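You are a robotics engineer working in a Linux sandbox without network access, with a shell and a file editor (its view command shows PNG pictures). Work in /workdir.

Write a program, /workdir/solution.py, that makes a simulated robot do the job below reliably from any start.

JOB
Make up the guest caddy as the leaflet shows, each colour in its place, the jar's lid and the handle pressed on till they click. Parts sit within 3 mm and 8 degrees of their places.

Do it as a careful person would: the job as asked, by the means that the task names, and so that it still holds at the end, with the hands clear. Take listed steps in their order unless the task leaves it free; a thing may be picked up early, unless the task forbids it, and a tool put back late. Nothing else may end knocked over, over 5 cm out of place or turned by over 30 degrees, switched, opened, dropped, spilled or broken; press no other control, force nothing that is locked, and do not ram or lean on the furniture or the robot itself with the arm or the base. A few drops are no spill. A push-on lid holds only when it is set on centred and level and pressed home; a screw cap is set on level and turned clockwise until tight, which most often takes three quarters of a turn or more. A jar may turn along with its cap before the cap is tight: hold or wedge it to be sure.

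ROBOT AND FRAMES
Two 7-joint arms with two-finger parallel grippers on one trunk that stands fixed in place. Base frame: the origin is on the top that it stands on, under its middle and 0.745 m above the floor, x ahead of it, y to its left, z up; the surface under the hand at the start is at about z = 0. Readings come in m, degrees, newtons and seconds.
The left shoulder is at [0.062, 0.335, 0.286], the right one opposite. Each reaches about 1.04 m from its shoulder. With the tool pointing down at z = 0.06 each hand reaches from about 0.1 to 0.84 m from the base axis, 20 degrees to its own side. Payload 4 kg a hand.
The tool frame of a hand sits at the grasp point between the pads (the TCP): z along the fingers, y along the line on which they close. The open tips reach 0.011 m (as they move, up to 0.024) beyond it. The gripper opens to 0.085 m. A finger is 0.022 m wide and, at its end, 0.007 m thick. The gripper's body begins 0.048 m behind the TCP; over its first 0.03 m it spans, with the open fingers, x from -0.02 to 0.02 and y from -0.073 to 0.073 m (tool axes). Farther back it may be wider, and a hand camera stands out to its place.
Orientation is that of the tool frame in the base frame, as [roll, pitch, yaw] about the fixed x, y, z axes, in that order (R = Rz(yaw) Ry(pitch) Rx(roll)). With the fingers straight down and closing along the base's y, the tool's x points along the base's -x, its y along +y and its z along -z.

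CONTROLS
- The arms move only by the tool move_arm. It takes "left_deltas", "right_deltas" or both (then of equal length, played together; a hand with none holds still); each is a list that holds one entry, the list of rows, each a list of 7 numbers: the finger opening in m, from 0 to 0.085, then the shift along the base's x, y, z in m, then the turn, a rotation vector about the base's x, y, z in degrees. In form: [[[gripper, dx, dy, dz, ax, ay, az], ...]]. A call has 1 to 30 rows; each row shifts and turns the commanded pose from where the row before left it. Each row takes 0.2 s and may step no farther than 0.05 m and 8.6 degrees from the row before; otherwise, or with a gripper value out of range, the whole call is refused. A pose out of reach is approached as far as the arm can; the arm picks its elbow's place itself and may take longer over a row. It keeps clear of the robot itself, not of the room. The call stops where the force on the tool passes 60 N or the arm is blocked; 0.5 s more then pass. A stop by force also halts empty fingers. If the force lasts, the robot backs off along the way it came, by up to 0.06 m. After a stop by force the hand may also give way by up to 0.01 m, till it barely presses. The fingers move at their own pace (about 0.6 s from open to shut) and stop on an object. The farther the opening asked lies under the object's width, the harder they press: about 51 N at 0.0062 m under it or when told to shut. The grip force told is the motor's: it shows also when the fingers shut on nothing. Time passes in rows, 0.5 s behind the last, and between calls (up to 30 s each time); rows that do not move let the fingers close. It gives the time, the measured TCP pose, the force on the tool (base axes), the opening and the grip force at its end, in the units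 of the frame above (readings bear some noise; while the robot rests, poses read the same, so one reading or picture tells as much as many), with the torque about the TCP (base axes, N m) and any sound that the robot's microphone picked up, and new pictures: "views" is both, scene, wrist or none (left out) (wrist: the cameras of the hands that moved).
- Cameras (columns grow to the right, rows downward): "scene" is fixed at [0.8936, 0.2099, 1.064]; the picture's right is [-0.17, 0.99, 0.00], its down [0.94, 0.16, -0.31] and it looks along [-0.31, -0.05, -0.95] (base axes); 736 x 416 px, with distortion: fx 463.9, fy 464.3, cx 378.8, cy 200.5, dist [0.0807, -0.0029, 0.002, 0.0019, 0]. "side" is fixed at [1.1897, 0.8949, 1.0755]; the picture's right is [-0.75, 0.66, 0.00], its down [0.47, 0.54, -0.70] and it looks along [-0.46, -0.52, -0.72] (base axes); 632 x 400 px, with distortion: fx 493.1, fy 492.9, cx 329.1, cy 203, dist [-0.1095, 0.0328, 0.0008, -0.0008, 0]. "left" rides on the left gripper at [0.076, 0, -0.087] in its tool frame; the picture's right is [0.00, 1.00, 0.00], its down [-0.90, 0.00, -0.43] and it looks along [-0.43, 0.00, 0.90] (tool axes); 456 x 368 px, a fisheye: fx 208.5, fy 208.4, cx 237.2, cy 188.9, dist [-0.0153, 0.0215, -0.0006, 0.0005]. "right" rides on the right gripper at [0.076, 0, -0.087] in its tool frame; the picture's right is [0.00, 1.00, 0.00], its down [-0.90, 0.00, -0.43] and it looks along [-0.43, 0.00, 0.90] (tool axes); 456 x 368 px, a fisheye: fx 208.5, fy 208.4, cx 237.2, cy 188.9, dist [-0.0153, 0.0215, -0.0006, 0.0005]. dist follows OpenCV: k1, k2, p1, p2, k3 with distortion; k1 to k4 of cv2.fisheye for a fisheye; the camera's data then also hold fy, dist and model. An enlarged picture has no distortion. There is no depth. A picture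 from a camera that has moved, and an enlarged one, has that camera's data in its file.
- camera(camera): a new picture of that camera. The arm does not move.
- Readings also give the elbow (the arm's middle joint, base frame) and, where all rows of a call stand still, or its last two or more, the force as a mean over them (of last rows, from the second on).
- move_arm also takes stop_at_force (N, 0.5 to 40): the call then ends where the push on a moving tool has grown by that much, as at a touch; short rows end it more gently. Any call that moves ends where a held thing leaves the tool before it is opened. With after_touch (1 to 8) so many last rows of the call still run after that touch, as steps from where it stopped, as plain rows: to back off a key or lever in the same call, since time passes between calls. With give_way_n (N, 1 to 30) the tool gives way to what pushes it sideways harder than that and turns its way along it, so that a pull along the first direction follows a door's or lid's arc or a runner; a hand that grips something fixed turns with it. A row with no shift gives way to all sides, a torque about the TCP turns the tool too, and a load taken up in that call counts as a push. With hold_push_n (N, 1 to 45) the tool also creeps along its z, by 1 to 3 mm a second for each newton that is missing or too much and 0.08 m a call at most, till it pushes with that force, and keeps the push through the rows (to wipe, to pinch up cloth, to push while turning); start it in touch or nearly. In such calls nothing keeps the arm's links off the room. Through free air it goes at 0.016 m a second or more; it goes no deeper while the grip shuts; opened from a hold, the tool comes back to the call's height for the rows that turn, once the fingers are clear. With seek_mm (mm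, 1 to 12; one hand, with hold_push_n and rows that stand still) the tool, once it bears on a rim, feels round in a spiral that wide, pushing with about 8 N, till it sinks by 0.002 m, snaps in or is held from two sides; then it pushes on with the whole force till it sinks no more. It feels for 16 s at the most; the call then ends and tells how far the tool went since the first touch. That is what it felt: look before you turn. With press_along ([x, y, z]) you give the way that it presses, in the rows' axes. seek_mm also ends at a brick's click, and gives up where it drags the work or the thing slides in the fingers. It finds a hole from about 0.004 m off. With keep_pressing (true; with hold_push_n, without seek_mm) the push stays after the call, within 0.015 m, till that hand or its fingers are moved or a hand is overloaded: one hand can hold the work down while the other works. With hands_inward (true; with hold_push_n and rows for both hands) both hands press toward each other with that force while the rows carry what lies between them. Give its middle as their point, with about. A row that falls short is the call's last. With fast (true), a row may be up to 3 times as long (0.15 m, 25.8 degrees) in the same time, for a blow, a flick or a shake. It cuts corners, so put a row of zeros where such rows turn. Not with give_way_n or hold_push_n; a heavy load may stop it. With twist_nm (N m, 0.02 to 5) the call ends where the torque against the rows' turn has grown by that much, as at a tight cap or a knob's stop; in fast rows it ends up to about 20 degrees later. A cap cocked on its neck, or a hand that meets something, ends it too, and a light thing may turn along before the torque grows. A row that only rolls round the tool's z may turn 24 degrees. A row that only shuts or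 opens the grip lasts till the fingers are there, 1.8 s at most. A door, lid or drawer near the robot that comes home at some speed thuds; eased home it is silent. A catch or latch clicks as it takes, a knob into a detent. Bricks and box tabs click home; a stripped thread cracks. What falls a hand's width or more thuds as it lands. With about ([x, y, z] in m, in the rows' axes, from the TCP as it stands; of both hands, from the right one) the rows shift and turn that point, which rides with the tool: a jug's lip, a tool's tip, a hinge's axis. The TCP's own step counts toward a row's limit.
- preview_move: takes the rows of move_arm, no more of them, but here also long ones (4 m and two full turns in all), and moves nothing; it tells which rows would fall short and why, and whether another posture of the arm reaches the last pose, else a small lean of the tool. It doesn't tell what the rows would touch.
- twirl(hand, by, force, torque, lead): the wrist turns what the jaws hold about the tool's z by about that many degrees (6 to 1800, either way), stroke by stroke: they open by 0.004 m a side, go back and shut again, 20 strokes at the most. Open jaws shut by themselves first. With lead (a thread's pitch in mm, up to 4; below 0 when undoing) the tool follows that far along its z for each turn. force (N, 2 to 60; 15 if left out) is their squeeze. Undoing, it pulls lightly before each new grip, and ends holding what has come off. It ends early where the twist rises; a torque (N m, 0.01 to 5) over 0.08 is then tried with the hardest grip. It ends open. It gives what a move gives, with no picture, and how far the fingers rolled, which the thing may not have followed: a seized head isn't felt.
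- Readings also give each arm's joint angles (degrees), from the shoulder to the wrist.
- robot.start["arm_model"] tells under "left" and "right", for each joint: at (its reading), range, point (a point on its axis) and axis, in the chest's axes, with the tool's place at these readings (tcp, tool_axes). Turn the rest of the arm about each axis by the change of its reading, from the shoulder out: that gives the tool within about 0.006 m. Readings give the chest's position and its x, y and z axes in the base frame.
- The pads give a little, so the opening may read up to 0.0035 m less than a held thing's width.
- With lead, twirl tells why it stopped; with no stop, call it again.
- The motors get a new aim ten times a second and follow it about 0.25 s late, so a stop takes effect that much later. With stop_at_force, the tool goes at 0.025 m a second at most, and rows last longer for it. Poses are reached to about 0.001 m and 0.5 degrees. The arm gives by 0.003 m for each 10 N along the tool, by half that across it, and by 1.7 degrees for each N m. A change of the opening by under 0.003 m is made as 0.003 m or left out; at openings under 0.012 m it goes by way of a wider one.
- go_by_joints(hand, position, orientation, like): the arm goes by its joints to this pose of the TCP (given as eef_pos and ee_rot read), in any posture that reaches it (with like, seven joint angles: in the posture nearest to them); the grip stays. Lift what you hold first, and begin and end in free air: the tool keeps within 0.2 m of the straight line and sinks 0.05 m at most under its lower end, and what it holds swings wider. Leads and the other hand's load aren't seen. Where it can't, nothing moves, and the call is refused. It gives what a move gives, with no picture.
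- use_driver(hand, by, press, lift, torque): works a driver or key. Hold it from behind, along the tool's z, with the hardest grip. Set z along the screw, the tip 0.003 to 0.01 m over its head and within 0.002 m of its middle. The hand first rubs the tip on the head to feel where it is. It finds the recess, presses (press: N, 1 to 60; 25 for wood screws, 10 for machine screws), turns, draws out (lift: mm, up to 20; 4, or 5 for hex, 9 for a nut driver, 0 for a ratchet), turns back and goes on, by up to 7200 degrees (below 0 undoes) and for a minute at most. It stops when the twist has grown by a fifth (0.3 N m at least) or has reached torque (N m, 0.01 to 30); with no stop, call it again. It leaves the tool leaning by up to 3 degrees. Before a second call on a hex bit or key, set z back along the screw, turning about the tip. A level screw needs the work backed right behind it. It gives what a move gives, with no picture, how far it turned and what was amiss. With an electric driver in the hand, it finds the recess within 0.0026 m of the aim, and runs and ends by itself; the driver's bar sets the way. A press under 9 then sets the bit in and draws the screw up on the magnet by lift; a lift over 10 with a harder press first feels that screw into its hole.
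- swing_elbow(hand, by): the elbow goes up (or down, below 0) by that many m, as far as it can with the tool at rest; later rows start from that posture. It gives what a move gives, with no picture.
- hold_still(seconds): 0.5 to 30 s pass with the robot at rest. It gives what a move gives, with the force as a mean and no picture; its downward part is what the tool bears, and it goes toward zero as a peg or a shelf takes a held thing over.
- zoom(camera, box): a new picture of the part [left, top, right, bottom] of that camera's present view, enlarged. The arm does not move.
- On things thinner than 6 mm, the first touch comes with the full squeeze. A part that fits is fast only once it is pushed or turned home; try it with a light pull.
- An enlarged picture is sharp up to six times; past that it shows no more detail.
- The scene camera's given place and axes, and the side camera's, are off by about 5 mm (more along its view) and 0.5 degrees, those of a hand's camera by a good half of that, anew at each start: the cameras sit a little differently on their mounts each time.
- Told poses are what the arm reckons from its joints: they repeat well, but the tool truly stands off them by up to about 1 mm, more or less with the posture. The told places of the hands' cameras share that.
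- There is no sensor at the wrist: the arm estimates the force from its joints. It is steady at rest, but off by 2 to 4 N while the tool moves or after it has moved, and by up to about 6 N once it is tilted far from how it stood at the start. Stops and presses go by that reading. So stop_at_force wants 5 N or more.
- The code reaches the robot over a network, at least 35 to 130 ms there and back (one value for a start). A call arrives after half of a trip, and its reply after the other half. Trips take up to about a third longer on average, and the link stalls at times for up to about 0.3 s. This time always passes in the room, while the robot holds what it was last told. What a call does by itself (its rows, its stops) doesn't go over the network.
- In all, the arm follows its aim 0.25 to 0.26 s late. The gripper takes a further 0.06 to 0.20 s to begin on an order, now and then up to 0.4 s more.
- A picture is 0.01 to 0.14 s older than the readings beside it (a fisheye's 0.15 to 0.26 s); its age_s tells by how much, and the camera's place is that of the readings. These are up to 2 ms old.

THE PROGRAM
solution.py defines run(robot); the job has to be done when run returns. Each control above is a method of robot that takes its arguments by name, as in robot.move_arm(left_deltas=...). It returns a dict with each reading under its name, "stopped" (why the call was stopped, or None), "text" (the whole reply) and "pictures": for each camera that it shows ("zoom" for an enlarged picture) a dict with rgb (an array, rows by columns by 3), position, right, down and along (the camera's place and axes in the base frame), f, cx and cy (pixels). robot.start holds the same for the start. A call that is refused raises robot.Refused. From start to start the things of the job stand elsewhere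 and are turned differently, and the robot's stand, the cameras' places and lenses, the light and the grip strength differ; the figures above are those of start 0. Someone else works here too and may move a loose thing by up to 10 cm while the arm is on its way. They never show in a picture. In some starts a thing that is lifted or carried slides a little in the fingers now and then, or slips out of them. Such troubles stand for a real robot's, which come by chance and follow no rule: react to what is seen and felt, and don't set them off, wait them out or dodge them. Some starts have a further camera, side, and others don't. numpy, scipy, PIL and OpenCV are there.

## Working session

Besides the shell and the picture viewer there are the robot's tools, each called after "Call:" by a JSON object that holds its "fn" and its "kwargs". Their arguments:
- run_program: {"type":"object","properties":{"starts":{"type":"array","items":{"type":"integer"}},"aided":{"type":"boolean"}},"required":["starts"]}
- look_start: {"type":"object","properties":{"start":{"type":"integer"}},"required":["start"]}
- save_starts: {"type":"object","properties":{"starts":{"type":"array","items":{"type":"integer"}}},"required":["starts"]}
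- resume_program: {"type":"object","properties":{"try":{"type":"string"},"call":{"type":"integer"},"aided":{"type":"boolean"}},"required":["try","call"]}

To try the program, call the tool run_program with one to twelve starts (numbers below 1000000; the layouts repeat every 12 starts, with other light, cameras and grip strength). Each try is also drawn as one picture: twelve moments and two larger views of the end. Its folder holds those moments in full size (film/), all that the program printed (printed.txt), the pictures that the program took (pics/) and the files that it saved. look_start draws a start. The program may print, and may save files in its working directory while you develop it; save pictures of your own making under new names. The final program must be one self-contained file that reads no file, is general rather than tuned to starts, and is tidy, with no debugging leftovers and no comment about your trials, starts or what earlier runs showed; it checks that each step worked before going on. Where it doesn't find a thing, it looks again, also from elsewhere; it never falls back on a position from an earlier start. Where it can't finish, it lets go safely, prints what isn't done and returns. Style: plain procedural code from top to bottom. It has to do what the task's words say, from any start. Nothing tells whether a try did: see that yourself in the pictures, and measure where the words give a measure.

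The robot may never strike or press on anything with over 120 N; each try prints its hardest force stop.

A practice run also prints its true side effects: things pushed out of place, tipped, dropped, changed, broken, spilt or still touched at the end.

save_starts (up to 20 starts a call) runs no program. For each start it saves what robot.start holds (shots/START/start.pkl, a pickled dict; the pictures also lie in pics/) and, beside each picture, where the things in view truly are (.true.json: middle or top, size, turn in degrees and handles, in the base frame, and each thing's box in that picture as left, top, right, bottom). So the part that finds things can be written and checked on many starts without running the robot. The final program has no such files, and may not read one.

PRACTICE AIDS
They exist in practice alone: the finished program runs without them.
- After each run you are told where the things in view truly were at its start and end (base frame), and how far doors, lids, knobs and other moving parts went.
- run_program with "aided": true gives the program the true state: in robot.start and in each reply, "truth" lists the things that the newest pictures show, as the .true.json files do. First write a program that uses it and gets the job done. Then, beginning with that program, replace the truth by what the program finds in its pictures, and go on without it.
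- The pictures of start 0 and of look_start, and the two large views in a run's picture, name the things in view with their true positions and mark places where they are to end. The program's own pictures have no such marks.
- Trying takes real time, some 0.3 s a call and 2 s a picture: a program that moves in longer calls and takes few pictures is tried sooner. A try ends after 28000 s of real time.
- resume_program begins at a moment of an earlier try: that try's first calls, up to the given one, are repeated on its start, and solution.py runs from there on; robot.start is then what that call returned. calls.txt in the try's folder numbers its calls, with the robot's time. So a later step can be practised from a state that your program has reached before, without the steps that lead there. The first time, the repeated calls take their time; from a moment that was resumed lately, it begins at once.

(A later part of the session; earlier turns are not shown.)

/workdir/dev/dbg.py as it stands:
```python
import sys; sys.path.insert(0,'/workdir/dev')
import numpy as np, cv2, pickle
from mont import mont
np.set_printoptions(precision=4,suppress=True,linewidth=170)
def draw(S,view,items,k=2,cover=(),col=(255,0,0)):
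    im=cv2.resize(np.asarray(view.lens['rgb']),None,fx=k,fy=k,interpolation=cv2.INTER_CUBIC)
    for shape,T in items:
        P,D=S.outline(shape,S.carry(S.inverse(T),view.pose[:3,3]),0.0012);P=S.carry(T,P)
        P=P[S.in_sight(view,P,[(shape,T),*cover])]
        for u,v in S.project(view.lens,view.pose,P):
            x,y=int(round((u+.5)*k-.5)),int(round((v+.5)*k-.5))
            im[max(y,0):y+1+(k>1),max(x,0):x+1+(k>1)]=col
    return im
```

Call:
{"fn": "run_program", "kwargs": {"starts": [1075,1076,1077,1078,1081,1083], "aided": true}}

```text
start 1075: the program ran to its end; ended at 1436 s after 922 calls; force stops 0; side effects: none; picture: runs/052_start1075/film.png
truly, at the start (base frame, m): long divider middle [0.668, 0.21, 0.029], turned 90.0 degrees; short divider middle [0.605, -0.045, 0.029], turned 90.0 degrees; short divider middle [0.605, 0.465, 0.029], turned 90.0 degrees; bottle block middle [0.437, 0.005, 0.034], turned 90.0 degrees; bottle block middle [0.437, 0.415, 0.034], turned 90.0 degrees; toothbrush block middle [0.602, -0.171, 0.034], turned -110.0 degrees; soap dish middle [0.522, -0.005, 0.034], turned 90.0 degrees; lavender soap middle [0.66, -0.083, 0.023], turned 73.0 degrees; travel shampoo bottle middle [0.52, -0.185, 0.054], turned 163.0 degrees; travel conditioner bottle middle [0.555, 0.579, 0.054], turned 122.0 degrees; travel body wash bottle middle [0.479, -0.119, 0.054], turned 125.0 degrees; travel lotion bottle middle [0.525, -0.095, 0.054], turned 90.0 degrees; travel toothbrush middle [0.428, 0.554, 0.076], turned 90.0 degrees; travel toothbrush middle [0.478, 0.602, 0.076], turned 90.0 degrees; bath cap carton middle [0.516, 0.402, 0.047], turned 130.0 degrees; nail kit carton middle [0.671,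 0.527, 0.047], turned -114.0 degrees
truly, at the end (base frame, m): long divider middle [0.546, 0.21, 0.035], turned 90.0 degrees; short divider middle [0.545, 0.176, 0.035], turned -180.0 degrees; short divider middle [0.546, 0.242, 0.035], turned 180.0 degrees; bottle block middle [0.512, 0.131, 0.04], turned 91.0 degrees; bottle block middle [0.512, 0.288, 0.04], turned -90.0 degrees; toothbrush block middle [0.51, 0.209, 0.04], turned 90.0 degrees; soap dish middle [0.579, 0.131, 0.04], turned 90.0 degrees; lavender soap middle [0.579, 0.131, 0.067], turned -90.0 degrees; travel shampoo bottle middle [0.512, 0.111, 0.06], turned 168.0 degrees; travel conditioner bottle middle [0.511, 0.151, 0.06], turned 130.0 degrees; travel body wash bottle middle [0.513, 0.267, 0.06], turned 132.0 degrees; travel lotion bottle middle [0.512, 0.309, 0.06], turned 94.0 degrees; travel toothbrush middle [0.513, 0.194, 0.082], turned 89.0 degrees; travel toothbrush middle [0.513, 0.225, 0.082], turned 90.0 degrees; bath cap carton middle [0.579, 0.268, 0.053], turned 90.0 degrees; nail kit carton middle [0.579, 0.308, 0.053], turned -90.0 degrees

start 1076: the program ran to its end; ended at 1469 s after 895 calls; force stops 0; side effects: none; picture: runs/052_start1076/film.png
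truly, at the start (base frame, m): long divider middle [0.668, 0.21, 0.029], turned 90.0 degrees; short divider middle [0.605, -0.045, 0.029], turned 90.0 degrees; short divider middle [0.605, 0.465, 0.029], turned 90.0 degrees; bottle block middle [0.437, 0.005, 0.034], turned 90.0 degrees; bottle block middle [0.437, 0.415, 0.034], turned 90.0 degrees; toothbrush block middle [0.457, -0.091, 0.034], turned -88.0 degrees; soap dish middle [0.522, -0.005, 0.034], turned 90.0 degrees; lavender soap middle [0.528, -0.18, 0.023], turned 149.0 degrees; travel shampoo bottle middle [0.687, -0.146, 0.054], turned -48.0 degrees; travel conditioner bottle middle [0.566, 0.595, 0.054], turned -85.0 degrees; travel body wash bottle middle [0.408, -0.153, 0.054], turned 125.0 degrees; travel lotion bottle middle [0.652, -0.095, 0.054], turned 178.0 degrees; travel toothbrush middle [0.428, 0.554, 0.076], turned 90.0 degrees; travel toothbrush middle [0.478, 0.602, 0.076], turned 90.0 degrees; bath cap carton middle [0.437, 0.502, 0.047], turned 90.0 degrees; nail kit carton middle [0.56, 0.429, 0.047], turned -179.0 degrees
truly, at the end (base frame, m): long divider middle [0.546, 0.21, 0.035], turned 90.0 degrees; short divider middle [0.546, 0.176, 0.035], turned -180.0 degrees; short divider middle [0.546, 0.242, 0.035], turned 180.0 degrees; bottle block middle [0.512, 0.131, 0.04], turned 90.0 degrees; bottle block middle [0.512, 0.288, 0.04], turned 91.0 degrees; toothbrush block middle [0.512, 0.209, 0.04], turned -91.0 degrees; soap dish middle [0.579, 0.131, 0.04], turned 90.0 degrees; lavender soap middle [0.579, 0.131, 0.067], turned 90.0 degrees; travel shampoo bottle middle [0.513, 0.11, 0.06], turned -49.0 degrees; travel conditioner bottle middle [0.512, 0.152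, 0.06], turned -86.0 degrees; travel body wash bottle middle [0.512, 0.267, 0.06], turned 127.0 degrees; travel lotion bottle middle [0.511, 0.308, 0.06], turned 177.0 degrees; travel toothbrush middle [0.514, 0.195, 0.082], turned 90.0 degrees; travel toothbrush middle [0.515, 0.224, 0.082], turned 89.0 degrees; bath cap carton middle [0.579, 0.268, 0.053], turned 90.0 degrees; nail kit carton middle [0.579, 0.309, 0.053], turned -90.0 degrees
FAILED there is no way to take the handle

start 1077: the program ran to its end; ended at 843 s after 539 calls; force stops 0; side effects: none; picture: runs/052_start1077/film.png
truly, at the start (base frame, m): long divider middle [0.668, 0.21, 0.029], turned 90.0 degrees; short divider middle [0.605, -0.045, 0.029], turned 90.0 degrees; short divider middle [0.605, 0.465, 0.029], turned 90.0 degrees; bottle block middle [0.437, 0.005, 0.034], turned 90.0 degrees; bottle block middle [0.437, 0.415, 0.034], turned 90.0 degrees; toothbrush block middle [0.46, -0.09, 0.034], turned -1.0 degrees; soap dish middle [0.522, -0.005, 0.034], turned 90.0 degrees; lavender soap middle [0.67, -0.085, 0.023], turned -88.0 degrees; travel shampoo bottle middle [0.513, -0.171, 0.054], turned 9.0 degrees; travel conditioner bottle middle [0.619, 0.601, 0.054], turned -84.0 degrees; travel body wash bottle middle [0.362, -0.166, 0.014], turned -88.0 degrees; travel lotion bottle middle [0.613, -0.147, 0.054], turned -30.0 degrees; travel toothbrush middle [0.428, 0.554, 0.076], turned 90.0 degrees; travel toothbrush middle [0.478, 0.602, 0.076], turned 90.0 degrees; bath cap carton middle [0.65, 0.538, 0.047], turned 171.0 degrees; nail kit carton middle [0.665, 0.388, 0.047], turned 92.0 degrees
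truly, at the end (base frame, m): long divider middle [0.546, 0.211, 0.035], turned 90.0 degrees; short divider middle [0.546, 0.178, 0.035], turned -180.0 degrees; short divider middle [0.547, 0.243, 0.052], turned -180.0 degrees; bottle block middle [0.437, 0.005, 0.034], turned 90.0 degrees; bottle block middle [0.437, 0.415, 0.034], turned 90.0 degrees; toothbrush block middle [0.46, -0.09, 0.034], turned -1.0 degrees; soap dish middle [0.522, -0.005, 0.034], turned 90.0 degrees; lavender soap middle [0.67, -0.085, 0.023], turned -88.0 degrees; travel shampoo bottle middle [0.513, -0.171, 0.054], turned 9.0 degrees; travel conditioner bottle middle [0.619, 0.601, 0.054], turned -84.0 degrees; travel body wash bottle middle [0.362, -0.166, 0.014], turned -88.0 degrees; travel lotion bottle middle [0.613, -0.147, 0.054], turned -30.0 degrees; travel toothbrush middle [0.428, 0.554, 0.076], turned 90.0 degrees; travel toothbrush middle [0.478, 0.602, 0.076], turned 90.0 degrees; bath cap carton middle [0.65, 0.538, 0.047], turned 171.0 degrees; nail kit carton middle [0.494, 0.53, 0.047], turned 135.0 degrees
FAILED the right short divider does not go into its place
Stopped: the right short divider does not go into its place
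Not done: right short divider, left bottle block, right bottle block, toothbrush block, soap dish, green bottle, yellow bottle, blue bottle, pink bottle, teal toothbrush, red toothbrush, jar, soap, jar's lid, orange carton, white carton, handle

start 1078: the program ran to its end; ended at 1679 s after 1015 calls; force stops 0; side effects: none; picture: runs/052_start1078/film.png
truly, at the start (base frame, m): long divider middle [0.668, 0.21, 0.029], turned 90.0 degrees; short divider middle [0.605, -0.045, 0.029], turned 90.0 degrees; short divider middle [0.605, 0.465, 0.029], turned 90.0 degrees; bottle block middle [0.437, 0.005, 0.034], turned 90.0 degrees; bottle block middle [0.437, 0.415, 0.034], turned 90.0 degrees; toothbrush block middle [0.437, -0.095, 0.034], turned 90.0 degrees; soap dish middle [0.522, -0.005, 0.034], turned 90.0 degrees; lavender soap middle [0.687, -0.092, 0.023], turned 106.0 degrees; travel shampoo bottle middle [0.553, -0.162, 0.054], turned -78.0 degrees; travel conditioner bottle middle [0.681, 0.546, 0.054], turned -112.0 degrees; travel body wash bottle middle [0.437, -0.172, 0.054], turned 90.0 degrees; travel lotion bottle middle [0.525, -0.095, 0.054], turned 90.0 degrees; travel toothbrush middle [0.428, 0.554, 0.076], turned 90.0 degrees; travel toothbrush middle [0.478, 0.602, 0.076], turned 90.0 degrees; bath cap carton middle [0.437, 0.502, 0.047], turned 90.0 degrees; nail kit carton middle [0.522, 0.406, 0.047], turned 90.0 degrees
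truly, at the end (base frame, m): long divider middle [0.546, 0.21, 0.035], turned 90.0 degrees; short divider middle [0.546, 0.177, 0.035], turned 180.0 degrees; short divider middle [0.546, 0.243, 0.035], turned 0.0 degrees; bottle block middle [0.512, 0.132, 0.04], turned 90.0 degrees; bottle block middle [0.513, 0.287, 0.04], turned 91.0 degrees; toothbrush block middle [0.512, 0.21, 0.04], turned 91.0 degrees; soap dish middle [0.579, 0.131, 0.04], turned 90.0 degrees; lavender soap middle [0.579, 0.131, 0.067], turned 90.0 degrees; travel shampoo bottle middle [0.512, 0.112, 0.06], turned -79.0 degrees; travel conditioner bottle middle [0.512, 0.152, 0.06], turned -116.0 degrees; travel body wash bottle middle [0.514, 0.267, 0.06], turned 91.0 degrees; travel lotion bottle middle [0.513, 0.309, 0.06], turned 87.0 degrees; travel toothbrush middle [0.515, 0.194, 0.082], turned 90.0 degrees; travel toothbrush middle [0.514, 0.225, 0.082], turned 90.0 degrees; bath cap carton middle [0.58, 0.268, 0.053], turned 90.0 degrees; nail kit carton middle [0.579, 0.31, 0.053], turned 90.0 degrees

start 1081: the program ran to its end; ended at 1453 s after 892 calls; force stops 0; side effects: none; picture: runs/052_start1081/film.png
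truly, at the start (base frame, m): long divider middle [0.668, 0.21, 0.029], turned 90.0 degrees; short divider middle [0.605, -0.045, 0.029], turned 90.0 degrees; short divider middle [0.605, 0.465, 0.029], turned 90.0 degrees; bottle block middle [0.528, 0.003, 0.034], turned 28.0 degrees; bottle block middle [0.437, 0.415, 0.034], turned 90.0 degrees; toothbrush block middle [0.521, -0.177, 0.034], turned 138.0 degrees; soap dish middle [0.625, -0.183, 0.034], turned -145.0 degrees; lavender soap middle [0.668, -0.016, 0.023], turned 37.0 degrees; travel shampoo bottle middle [0.652, -0.09, 0.054], turned 173.0 degrees; travel conditioner bottle middle [0.438, 0.595, 0.054], turned 166.0 degrees; travel body wash bottle middle [0.45, -0.119, 0.054], turned 58.0 degrees; travel lotion bottle middle [0.567, -0.076, 0.054], turned -40.0 degrees; travel toothbrush middle [0.428, 0.554, 0.076], turned 90.0 degrees; travel toothbrush middle [0.478, 0.602, 0.076], turned 90.0 degrees; bath cap carton middle [0.437, 0.502, 0.047], turned 90.0 degrees; nail kit carton middle [0.522, 0.406, 0.047], turned 90.0 degrees
truly, at the end (base frame, m): long divider middle [0.546, 0.21, 0.035], turned 90.0 degrees; short divider middle [0.545, 0.177, 0.035], turned 180.0 degrees; short divider middle [0.546, 0.243, 0.035], turned -180.0 degrees; bottle block middle [0.513, 0.132, 0.04], turned 90.0 degrees; bottle block middle [0.512, 0.289, 0.04], turned 90.0 degrees; toothbrush block middle [0.511, 0.21, 0.04], turned 89.0 degrees; soap dish middle [0.579, 0.131, 0.04], turned -90.0 degrees; lavender soap middle [0.58, 0.131, 0.067], turned -90.0 degrees; travel shampoo bottle middle [0.512, 0.111, 0.06], turned 176.0 degrees; travel conditioner bottle middle [0.513, 0.153,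 0.06], turned -178.0 degrees; travel body wash bottle middle [0.512, 0.267, 0.06], turned 56.0 degrees; travel lotion bottle middle [0.513, 0.309, 0.06], turned -41.0 degrees; travel toothbrush middle [0.514, 0.195, 0.082], turned 92.0 degrees; travel toothbrush middle [0.514, 0.225, 0.082], turned 88.0 degrees; bath cap carton middle [0.579, 0.268, 0.053], turned 90.0 degrees; nail kit carton middle [0.58, 0.309, 0.053], turned 90.0 degrees

start 1083: the program ran to its end; ended at 2226 s after 1312 calls; force stops 0; side effects: none; picture: runs/052_start1083/film.png
truly, at the start (base frame, m): long divider middle [0.668, 0.21, 0.029], turned 90.0 degrees; short divider middle [0.605, -0.045, 0.029], turned 90.0 degrees; short divider middle [0.605, 0.465, 0.029], turned 90.0 degrees; bottle block middle [0.437, 0.005, 0.034], turned 90.0 degrees; bottle block middle [0.437, 0.415, 0.034], turned 90.0 degrees; toothbrush block middle [0.437, -0.095, 0.034], turned 90.0 degrees; soap dish middle [0.539, -0.016, 0.034], turned 1.0 degrees; lavender soap middle [0.667, -0.11, 0.023], turned 110.0 degrees; travel shampoo bottle middle [0.547, -0.142, 0.054], turned -136.0 degrees; travel conditioner bottle middle [0.595, 0.607, 0.054], turned -160.0 degrees; travel body wash bottle middle [0.461, -0.181, 0.054], turned 178.0 degrees; travel lotion bottle middle [0.617, -0.183, 0.054], turned 138.0 degrees; travel toothbrush middle [0.428, 0.554, 0.076], turned 90.0 degrees; travel toothbrush middle [0.478, 0.602, 0.076], turned 90.0 degrees; bath cap carton middle [0.437, 0.502, 0.047], turned 90.0 degrees; nail kit carton middle [0.658, 0.401, 0.047], turned -69.0 degrees
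truly, at the end (base frame, m): long divider middle [0.544, 0.214, 0.035], turned 90.0 degrees; short divider middle [0.543, 0.181, 0.035], turned 180.0 degrees; short divider middle [0.543, 0.247, 0.035], turned 0.0 degrees; bottle block middle [0.51, 0.136, 0.04], turned 88.0 degrees; bottle block middle [0.511, 0.291, 0.04], turned 90.0 degrees; toothbrush block middle [0.509, 0.214, 0.04], turned 90.0 degrees; soap dish middle [0.578, 0.134, 0.04], turned 90.0 degrees; lavender soap middle [0.578, 0.134, 0.067], turned 90.0 degrees; travel shampoo bottle middle [0.51, 0.115, 0.06], turned -134.0 degrees; travel conditioner bottle middle [0.511, 0.156, 0.06], turned -168.0 degrees; travel body wash bottle middle [0.511, 0.27, 0.06], turned 171.0 degrees; travel lotion bottle middle [0.511, 0.311, 0.06], turned 135.0 degrees; travel toothbrush middle [0.511, 0.198, 0.082], turned 90.0 degrees; travel toothbrush middle [0.511, 0.229, 0.082], turned 89.0 degrees; bath cap carton middle [0.578, 0.27, 0.053], turned 90.0 degrees; nail kit carton middle [0.577, 0.311, 0.053], turned -90.0 degrees
```

```bash
cd /workdir && cp dev/final_047.py solution.py; sed -n '/STEP long/,$p' runs/052_start1077/log.txt | grep -v "   at \|search\|mould\|dump" | cut -c1-150 | head -150
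```

```text
[81] STEP long divider t 121.1 real 295
[81] plan long divider place left 0.006 0.019 14.9076
[90]    fit 2 grip long divider 1.0 [ 0.13  0.35 -0.1   0.11 -0.09  0.  ]
[98] grip 6.1 27.5 7.0
[102]    fit 3 measure_in_hand long divider 0.96 [-0.24 -0.3  -0.51  0.33 -0.4  -0.12]
[103]    fit 4 measure_hosts tray 0.9 [-0.13  0.23  0.07 -0.01 -0.01 -0.02]
[109] put long divider short -1.0143 slide 0.0 off [ 0.07  0.82 -1.01  0.41 -0.22 -0.01] [-0.1, -0.5, 0.0]
[116]    fit 5 look_after long divider 0.95 [-0.35 -0.67  0.46 -0.12  0.12 -0.01]
[116]    fit 6 look_after long divider 0.98 [-0.23 -0.96  0.88 -0.33  0.31  0.09]
[116]    fit 7 look_after long divider 0.96 [-0.22 -0.69  0.18 -0.15  0.14  0.02]
[116]    fit 8 look_after long divider 0.97 [-0.24 -0.96  0.25 -0.34  0.3   0.1 ]
[116]    fit 9 look_after long divider 0.51 [ 1.43  0.11 -1.29 -0.14  0.13 -0.23]
[116]    fit 10 look_after long divider 0.97 [ -0.07  -1.02 -15.25  -0.33   0.34   0.11]
[121]   ! move_arm ['stopped in row 5 (left hand): touch']
[121] press [-0.3  0.5  1.9] [-0.08 -0.38  0.05 -0.2  -0.1  -0.2 ] 0
[122] press [-0.8 -0.6  5.2] [-0.18 -0.28 -0.05 -0.3  -0.3  -0.2 ] 0
[123] press [-0.3 -0.7  8.4] [-0.28 -0.18 -0.05 -0.3  -0.4  -0.2 ] 0
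[124] press [-1.7 -0.5 12.1] [-0.18 -0.18 -0.05 -0.3  -0.5  -0.2 ] 0
[125] press [-1.8 -0.8 17.1] [-0.28 -0.18 -0.05 -0.4  -0.6  -0.2 ] 0
[126] press [-1.7 -0.7 20.5] [-0.38 -0.18 -0.05 -0.4  -0.8  -0.2 ] 0
[127] press [-1.  -1.2 23.5] [-0.48 -0.18 -0.05 -0.5  -1.   -0.2 ] 0
[128] press [-2.3 -0.9 27.2] [-0.48 -0.08 -0.15 -0.5  -1.   -0.2 ] 0
[129] press [-2.1 -0.9 30.4] [-0.48 -0.08 -0.15 -0.5  -1.2  -0.21] 0
[129] felt proud -0.2823
[131] PLACE long divider True [-0.11  0.03 -0.14] in tray [-0.11  0.03  5.86]
[131] STEP left short divider t 244.0 real 448
[131] plan left short divider place left 0.006 0.019 14.139
[139]    fit 11 grip short divider 1.0 [-0.23  0.58  0.3  -0.08 -0.13  0.05]
[145] grip 6.1 27.3 7.0
[150]    fit 12 measure_in_hand short divider 0.99 [ 0.94  0.02  0.33  0.22  0.04 -0.11]
[151]    fit 13 measure_hosts tray 0.84 [-0.24 -0.47 -0.14  0.02 -0.01  0.05]
[157] put left short divider short -0.5523 slide 0.0 off [-0.24  0.18 -0.55 -0.09 -0.07  0.03] [-0.7, -0.5, -0.6]
[164]    fit 14 look_after short divider 0.95 [ 0.85 -0.56  0.56 -0.04 -0.02 -0.06]
[164]    fit 15 look_after short divider 0.9 [ 0.23 -0.32  1.88  0.16 -0.25  0.04]
[164]    fit 16 look_after short divider 0.95 [ 0.96 -0.57  0.79 -0.04 -0.   -0.06]
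[164]    fit 17 look_after short divider 0.93 [-0.46 -0.58  3.76 -0.01 -0.4  -0.06]
[164]    fit 18 look_after short divider 0.58 [-0.88 -0.4  -0.99 -0.02 -0.04  0.  ]
[164]    fit 19 look_after short divider 0.93 [ -0.77  -0.57 -11.55  -0.05  -0.47  -0.08]
[171]   ! move_arm ['stopped in row 5 (left hand): touch']
[171] press [1.9 0.4 1.8] [ 0.35 -0.13 -0.03  0.1   0.1   0.  ] 0
[172] press [1.1 1.  9.3] [-0.45 -0.23  0.07  0.   -0.2  -0.1 ] 0
[173] press [ 0.8 -0.5  8.9] [-0.25 -0.13  0.07 -0.1  -0.2  -0.1 ] 0
[174] press [ 1.1 -0.6 12.1] [-0.35 -0.13 -0.03 -0.1  -0.4  -0.1 ] 0
[175] press [-0.8  0.1 17.7] [-0.35 -0.13 -0.03 -0.1  -0.4  -0.1 ] 0
[176] press [-2.   0.6 21.3] [-0.35 -0.13 -0.03 -0.1  -0.4  -0.1 ] 0
[177] press [-2.  -0.6 24.3] [-0.35 -0.13 -0.03 -0.2  -0.5  -0.1 ] 0
[178] press [-1.5 -0.9 27.5] [-0.45 -0.03 -0.03 -0.3  -0.7  -0.1 ] 0
[179] press [-2.8 -0.2 31.2] [-0.45 -0.03 -0.03 -0.3  -0.7  -0.1 ] 0
[179] felt proud -0.0402
[181] PLACE left short divider True [ 0.37  0.97 -0.01] in tray [  0.38 -32.03   5.99]
[181] STEP right short divider t 317.6 real 587
[181] plan right short divider place left 0.006 0.012 9.8281
[188]    fit 20 grip short divider 1.0 [ 0.43  0.28  0.08 -0.   -0.4  -0.07]
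[196] grip 6.1 27.4 7.0
[198]   ! move_arm ['heard: thud', 'stopped in row 6 (left hand): the held thing left the tool']
[199] LOST right short divider [ 48.47 200.6  100.27   0.06  -0.18  21.22]
[221] find_again right short divider 0.8663 [  52.09  236.32    9.56  -69.14  -16.88 -153.96]
[221]    TRUE right short divider [ 62.63 240.1   20.04] tilt 49 ('tilt', 49, 'miss', array([1.6, 0.5, 0.6]))
[221] plan right short divider offer left 0.034 0.04 4.887
[228]    fit 21 grip short divider 0.97 [ 0.34 -0.77  0.22  0.11  0.01  0.07]
[232] grip 27.7 0.1 7.0
[233] grip 20.5 0.2 13.0
[234] grip 14.8 0.1 19.0
[235] grip 6.8 4.4 25.0
[241]    fit 22 look_round short divider 0.24 [-0.48  0.01 -0.01 -0.   -0.73 -0.11]
[259] find_again right short divider 0.9488 [  50.88  234.6    17.93 -125.3   -23.72  -95.72]
[259]    TRUE right short divider [ 64.63 242.1   15.04] tilt 110 ('tilt', 104, 'miss', array([ 0.9,  0.1, -1.2]))
[259] plan right short divider salvage left 0.0129 0.0259 4.1263
[268]   doubted white carton 1.0127 [ 20.26   1.93   0.01  -0.43  -0.4  167.75]
[269]    fit 23 grip short divider 0.71 [-0.26 -0.25  1.6  -0.23  0.6   0.05]
[269]    fit 24 grip short divider 0.65 [-0.21 -0.76  0.    0.    0.    0.08]
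[269]    fit 25 grip short divider 0.94 [-0.11  0.01  2.24 -0.89  2.4   0.15]
[269]    fit 26 grip short divider 0.92 [-0.09 -0.36  0.    0.    0.    0.03]
[269] plan white carton rest left 0.055 0.068 14.8815
[277]    fit 27 grip carton 0.98 [-0.11 -0.79  0.07 -0.09  0.24  0.17]
[283] grip 54.7 1.1 0.7
[285] grip 54.7 0.6 0.85
[287] grip 54.7 2.1 1.0
[289] grip 54.7 3.1 1.15
[294]    fit 28 measure_in_hand carton 0.94 [-0.99  1.28  0.78  0.14  0.03  0.07]
[296] put white carton short 0.9133 slide 0.0 off [ 0.39  0.07  0.91  0.02  0.38 -0.24] [0.1, -0.2, -0.1]
[300]    fit 29 look_after carton 0.97 [-0.48  0.19 -0.44 -0.16 -0.25  0.07]
[300] plan jar's lid rest left 0.055 0.061 12.5132
[308]    fit 30 grip lid 0.91 [ 2.65  0.99  0.8  -0.04  0.12 -0.  ]
[316] grip 54.7 22.8 7.0
[320]    fit 31 measure_in_hand lid 0.95 [-0.45  0.49  0.76 -0.14  0.18 -0.  ]
[322] put jar's lid short 0.1312 slide 0.0 off [-0.05 -0.31  0.13  0.01  0.23  0.02] [-0.3, -0.5, 1.3]
[326]    fit 32 look_after lid 0.93 [ 0.05  0.21  0.02 -0.04 -0.02  0.  ]
[326] plan right short divider offer left 0.034 0.047 5.6032
[333]    fit 33 grip short divider 0.93 [ 0.76  0.09 -0.54 -0.27  0.21  0.14]
[339]   ! move_arm ['stopped in row 2 (left hand): the held thing left the tool']
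[339] grip 27.7 0.0 7.0
[340] grip 21.3 2.0 13.0
[341] grip 15.2 9.9 19.0
[347]    fit 34 look_round short divider 0.2 [ 1.88  0.08  0.05 -0.06 -0.6   2.96]
[352]    fit 35 look_after short divider 0.92 [-0.53 -0.06 -0.04  0.05  0.39  0.1 ]
[352]    fit 36 look_after short divider 0.92 [-0.66 -0.13 -0.21  0.19  0.64  0.04]
[352]    fit 37 look_after short divider 0.92 [-0.47 -0.05 -0.33  0.06  0.4   0.1 ]
[352]    fit 38 look_after short divider 0.92 [-0.67 -0.12 -0.63  0.2   0.63  0.04]
[352]    fit 39 look_after short divider 0.46 [ 1.55  0.36 -1.59  0.07  0.16  0.  ]
[352]    fit 40 look_after short divider 0.92 [ -0.78  -0.14 -16.31   0.27   0.66   0.01]
[352] find_again right short divider 0.9975 [ 64.32 241.85  -0.4    0.33  -0.2   16.05]
[352]    TRUE right short divider [ 63.63 242.1   17.04] tilt 180 ('tilt', 0, 'miss', array([ 0.6, -0.4, -0.4]))
[352] plan right short divider place left 0.006 0.019 11.2335
[361]    fit 41 grip short divider 1.0 [ 0.22  0.8  -0.13 -0.1  -0.11  0.06]
[366] grip 6.1 27.6 7.0
[370]    fit 42 measure_in_hand short divider 0.81 [-0.66 -0.34 -0.37  0.16  0.5   0.01]
[370]    fit 43 measure_in_hand short divider 0.5 [ -0.46  -0.79 -17.43   0.23   0.79   1.08]
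[371]    fit 44 measure_hosts tray 0.93 [ 0.13  0.28 -0.28  0.02 -0.    0.06]
[377]   ! move_arm ['stopped in row 14 (left hand): touch']
[377] put right short divider short 15.3875
[378]   ! move_arm ['stopped in row 7 (left hand): touch']
[378] put right short divider short 0.0 slide 0.0 off [ 0.08  0.12 11.29 -0.17 -0.12  0.25] [1.9, -0.5, -1.2]
[385]    fit 45 look_after short divider 0.44 [ 0.45 -0.27  0.64  0.09  0.06 -0.19]
[385]    fit 46 look_after short divider 0.9 [ 1.19 -0.29  5.95  6.88 -0.08 -0.63]
[385]    fit 47 look_after short divider 0.22 [ 0.59 -0.18  0.5  -0.02  0.03  0.01]
[385]    fit 48 look_after short divider 0.89 [ 1.26 -0.26 17.67  6.84 -0.05 -0.64]
[385]    fit 49 look_after short divider 0.37 [-0.14 -0.25 -0.33  0.18  0.02 -0.39]
[385]    fit 50 look_after short divider 0.9 [ 1.17 -0.26  1.91  6.88 -0.1  -0.62]
[385] plan right short divider place left 0.006 0.019 15.7581
[393]    fit 51 grip short divider 0.99 [-0.23 -0.86  0.41  0.29  0.2   0.28]
[401] grip 6.1 27.3 7.0
[405]    fit 52 measure_in_hand short divider 0.97 [-0.01 -0.29  0.38 -0.02 -0.63 -0.08]
[406]    fit 53 measure_hosts tray 0.91 [ 0.32 -0.21  0.13  0.   -0.   -0.02]
[412]   ! move_arm ['stopped in row 14 (left hand): touch']
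[412] put right short divider short 17.8678 slide 0.0 off [-0.07  0.5  17.87 -0.05  0.4  -0.25] [-0.5, 0.0, 0.5]
[415]    fit 54 measure_in_hand short divider 0.97 [ 0.03  0.09  0.28  0.17 -0.17  0.03]
[416]    fit 55 measure_hosts tray 0.89 [-0.12  0.16  0.12  0.01 -0.01 -0.02]
[422]   ! move_arm ['stopped in row 14 (left hand): touch']
[422] put right short divider short 17.7643 slide 0.0 off [-0.08  0.51 17.76  0.11 -0.11  0.15] [0.5, -0.3, -1.0]
[425]    fit 56 measure_in_hand short divider 0.92 [ 0.08 -0.34  0.42 -0.08 -0.12  0.01]
[426]    fit 57 measure_hosts tray 0.89 [ 0.1   0.56 -0.15  0.01 -0.    0.01]
[432]   ! move_arm ['stopped in row 14 (left hand): touch']
[432] put right short divider short 17.0812 slide 0.0 off [ 0.36  0.32 17.08 -0.08  0.01 -0.08] [0.2, -1.9, 0.9]
[437]    fit 58 measure_in_hand short divider 0.94 [-0.59  1.54  0.06  0.29  0.01 -0.08]
[443]   ! move_arm ['stopped in row 17 (left hand): touch']
[443] put right short divider short 0.4151 slide 0.0 off [ 0.   -0.06  0.42 -0.07  0.06 -0.14] [0.5, -0.8, -0.3]
[450]    fit 59 look_after short divider 0.88 [ 0.7  -0.32 -0.12 -0.09 -0.07  0.04]
[450]    fit 60 look_after short divider 0.88 [ 0.92 -0.3  -0.52 -0.33 -0.12 -0.04]
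[450]    fit 61 look_after short divider 0.89 [ 0.81 -0.28  0.18 -0.08 -0.04  0.05]
[450]    fit 62 look_after short divider 0.87 [ 0.95 -0.3  -0.03 -0.29 -0.1  -0.02]
[450]    fit 63 look_after short divider 0.45 [-0.91 -0.18 -1.06 -0.05 -0.24 -0.  ]
[450]    fit 64 look_after short divider 0.88 [  0.72  -0.33 -15.55  -0.47  -0.16  -0.11]
[450] plan right short divider place left 0.006 0.019 12.3066
[458]    fit 65 grip short divider 0.98 [ 0.79 -0.12 -0.15  0.21  0.42 -0.06]
[463] grip 6.1 27.1 7.0
[468]    fit 66 measure_in_hand short divider 0.94 [ 0.02 -0.23  0.26  0.06  0.01 -0.05]
[469]    fit 67 measure_hosts tray 0.9 [-0.08 -0.08 -0.03  0.01 -0.01  0.01]
[475]   ! move_arm ['stopped in row 14 (left hand): touch']
[475] put right short divider short 16.5671 slide 0.0 off [ 0.26 -0.1  16.57 -0.41 -0.2  -0.07] [0.3, 0.1, 0.1]
```

```bash
cd /workdir; ls; wc -l src/*; grep -h "over\|FAILED\|mat?" runs/052_*/log.txt | head -40
```

```text
dev
pics
runs
shots
solution.py
src
start0
   300 src/10_shapes.py
   194 src/20_vision.py
   438 src/25_find.py
   332 src/30_motion.py
   456 src/40_plan.py
   211 src/45_look.py
   421 src/50_job.py
  2352 total
[827]    fit 132 look_over brush 0.96 [-0.08 -0.03  0.05  0.02  0.06  0.16]
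[827] over teal toothbrush True
[828]    fit 133 look_over brush 0.87 [-0.16 -0.46 -0.09 -0.15  0.07 -0.25]
[828] over red toothbrush True
[829]    fit 134 look_over soap 0.88 [ 0.18  0.37 -0.12  0.42 -0.32  0.2 ]
[829] over soap True
[830]    fit 135 look_over carton 0.95 [-0.15 -0.14  0.54  0.06  0.04 -0.  ]
[830] over orange carton True
[831]    fit 136 look_over carton 0.99 [ 0.2  -0.13  0.47  0.11  0.29  0.15]
[831] over white carton True
[916]    fit 143 look_over brush 0.97 [-0.14 -0.48 -0.03 -0.16  0.15  0.15]
[916] over teal toothbrush True
[917]    fit 144 look_over brush 0.82 [-0.06 -0.24 -0.15 -0.1   0.11 -0.17]
[917]    fit 145 look_over brush 0.82 [-0.08 -0.31 -0.61 -0.19  0.02 -0.75]
[917] over red toothbrush True
[918]    fit 146 look_over soap 0.9 [ 0.37  0.06  0.28  0.26 -0.2  -0.03]
[918] over soap True
[919]    fit 147 look_over carton 0.93 [ 0.47 -0.06  0.1   0.05 -0.03  0.01]
[919] over orange carton True
[920]    fit 148 look_over carton 1.0 [ 0.16 -0.23  0.3  -0.01  0.16  0.03]
[920] over white carton True
[797]    fit 121 look_over brush 0.93 [-0.09 -0.17 -0.15  0.01  0.39  0.58]
[797] over teal toothbrush True
[798]    fit 122 look_over brush 0.87 [-0.21 -0.13 -0.12  0.    0.06 -0.48]
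[798] over red toothbrush True
[799]    fit 123 look_over soap 0.87 [ 0.05  0.77 -0.08  0.3  -0.53  0.28]
[799] over soap True
[800]    fit 124 look_over carton 0.96 [ 0.29  0.11  0.32  0.21  0.02 -0.03]
[800] over orange carton True
[801]    fit 125 look_over carton 0.99 [0.2  0.22 0.37 0.24 0.3  0.14]
[801] over white carton True
[884] FAILED handle there is no way to take the handle
[889]    fit 128 look_over brush 0.82 [-0.08  0.08 -0.02  0.05  0.06  0.34]
[889] over teal toothbrush True
[890]    fit 129 look_over brush 0.9 [-0.16  0.   -0.09 -0.02  0.03 -0.35]
[890] over red toothbrush True
[891]    fit 130 look_over soap 0.87 [ 0.09  0.04  0.08  0.26 -0.37 -0.11]
[891] over soap True
[892]    fit 131 look_over carton 0.96 [0.12 0.01 0.54 0.07 0.06 0.01]
[892] over orange carton True
```

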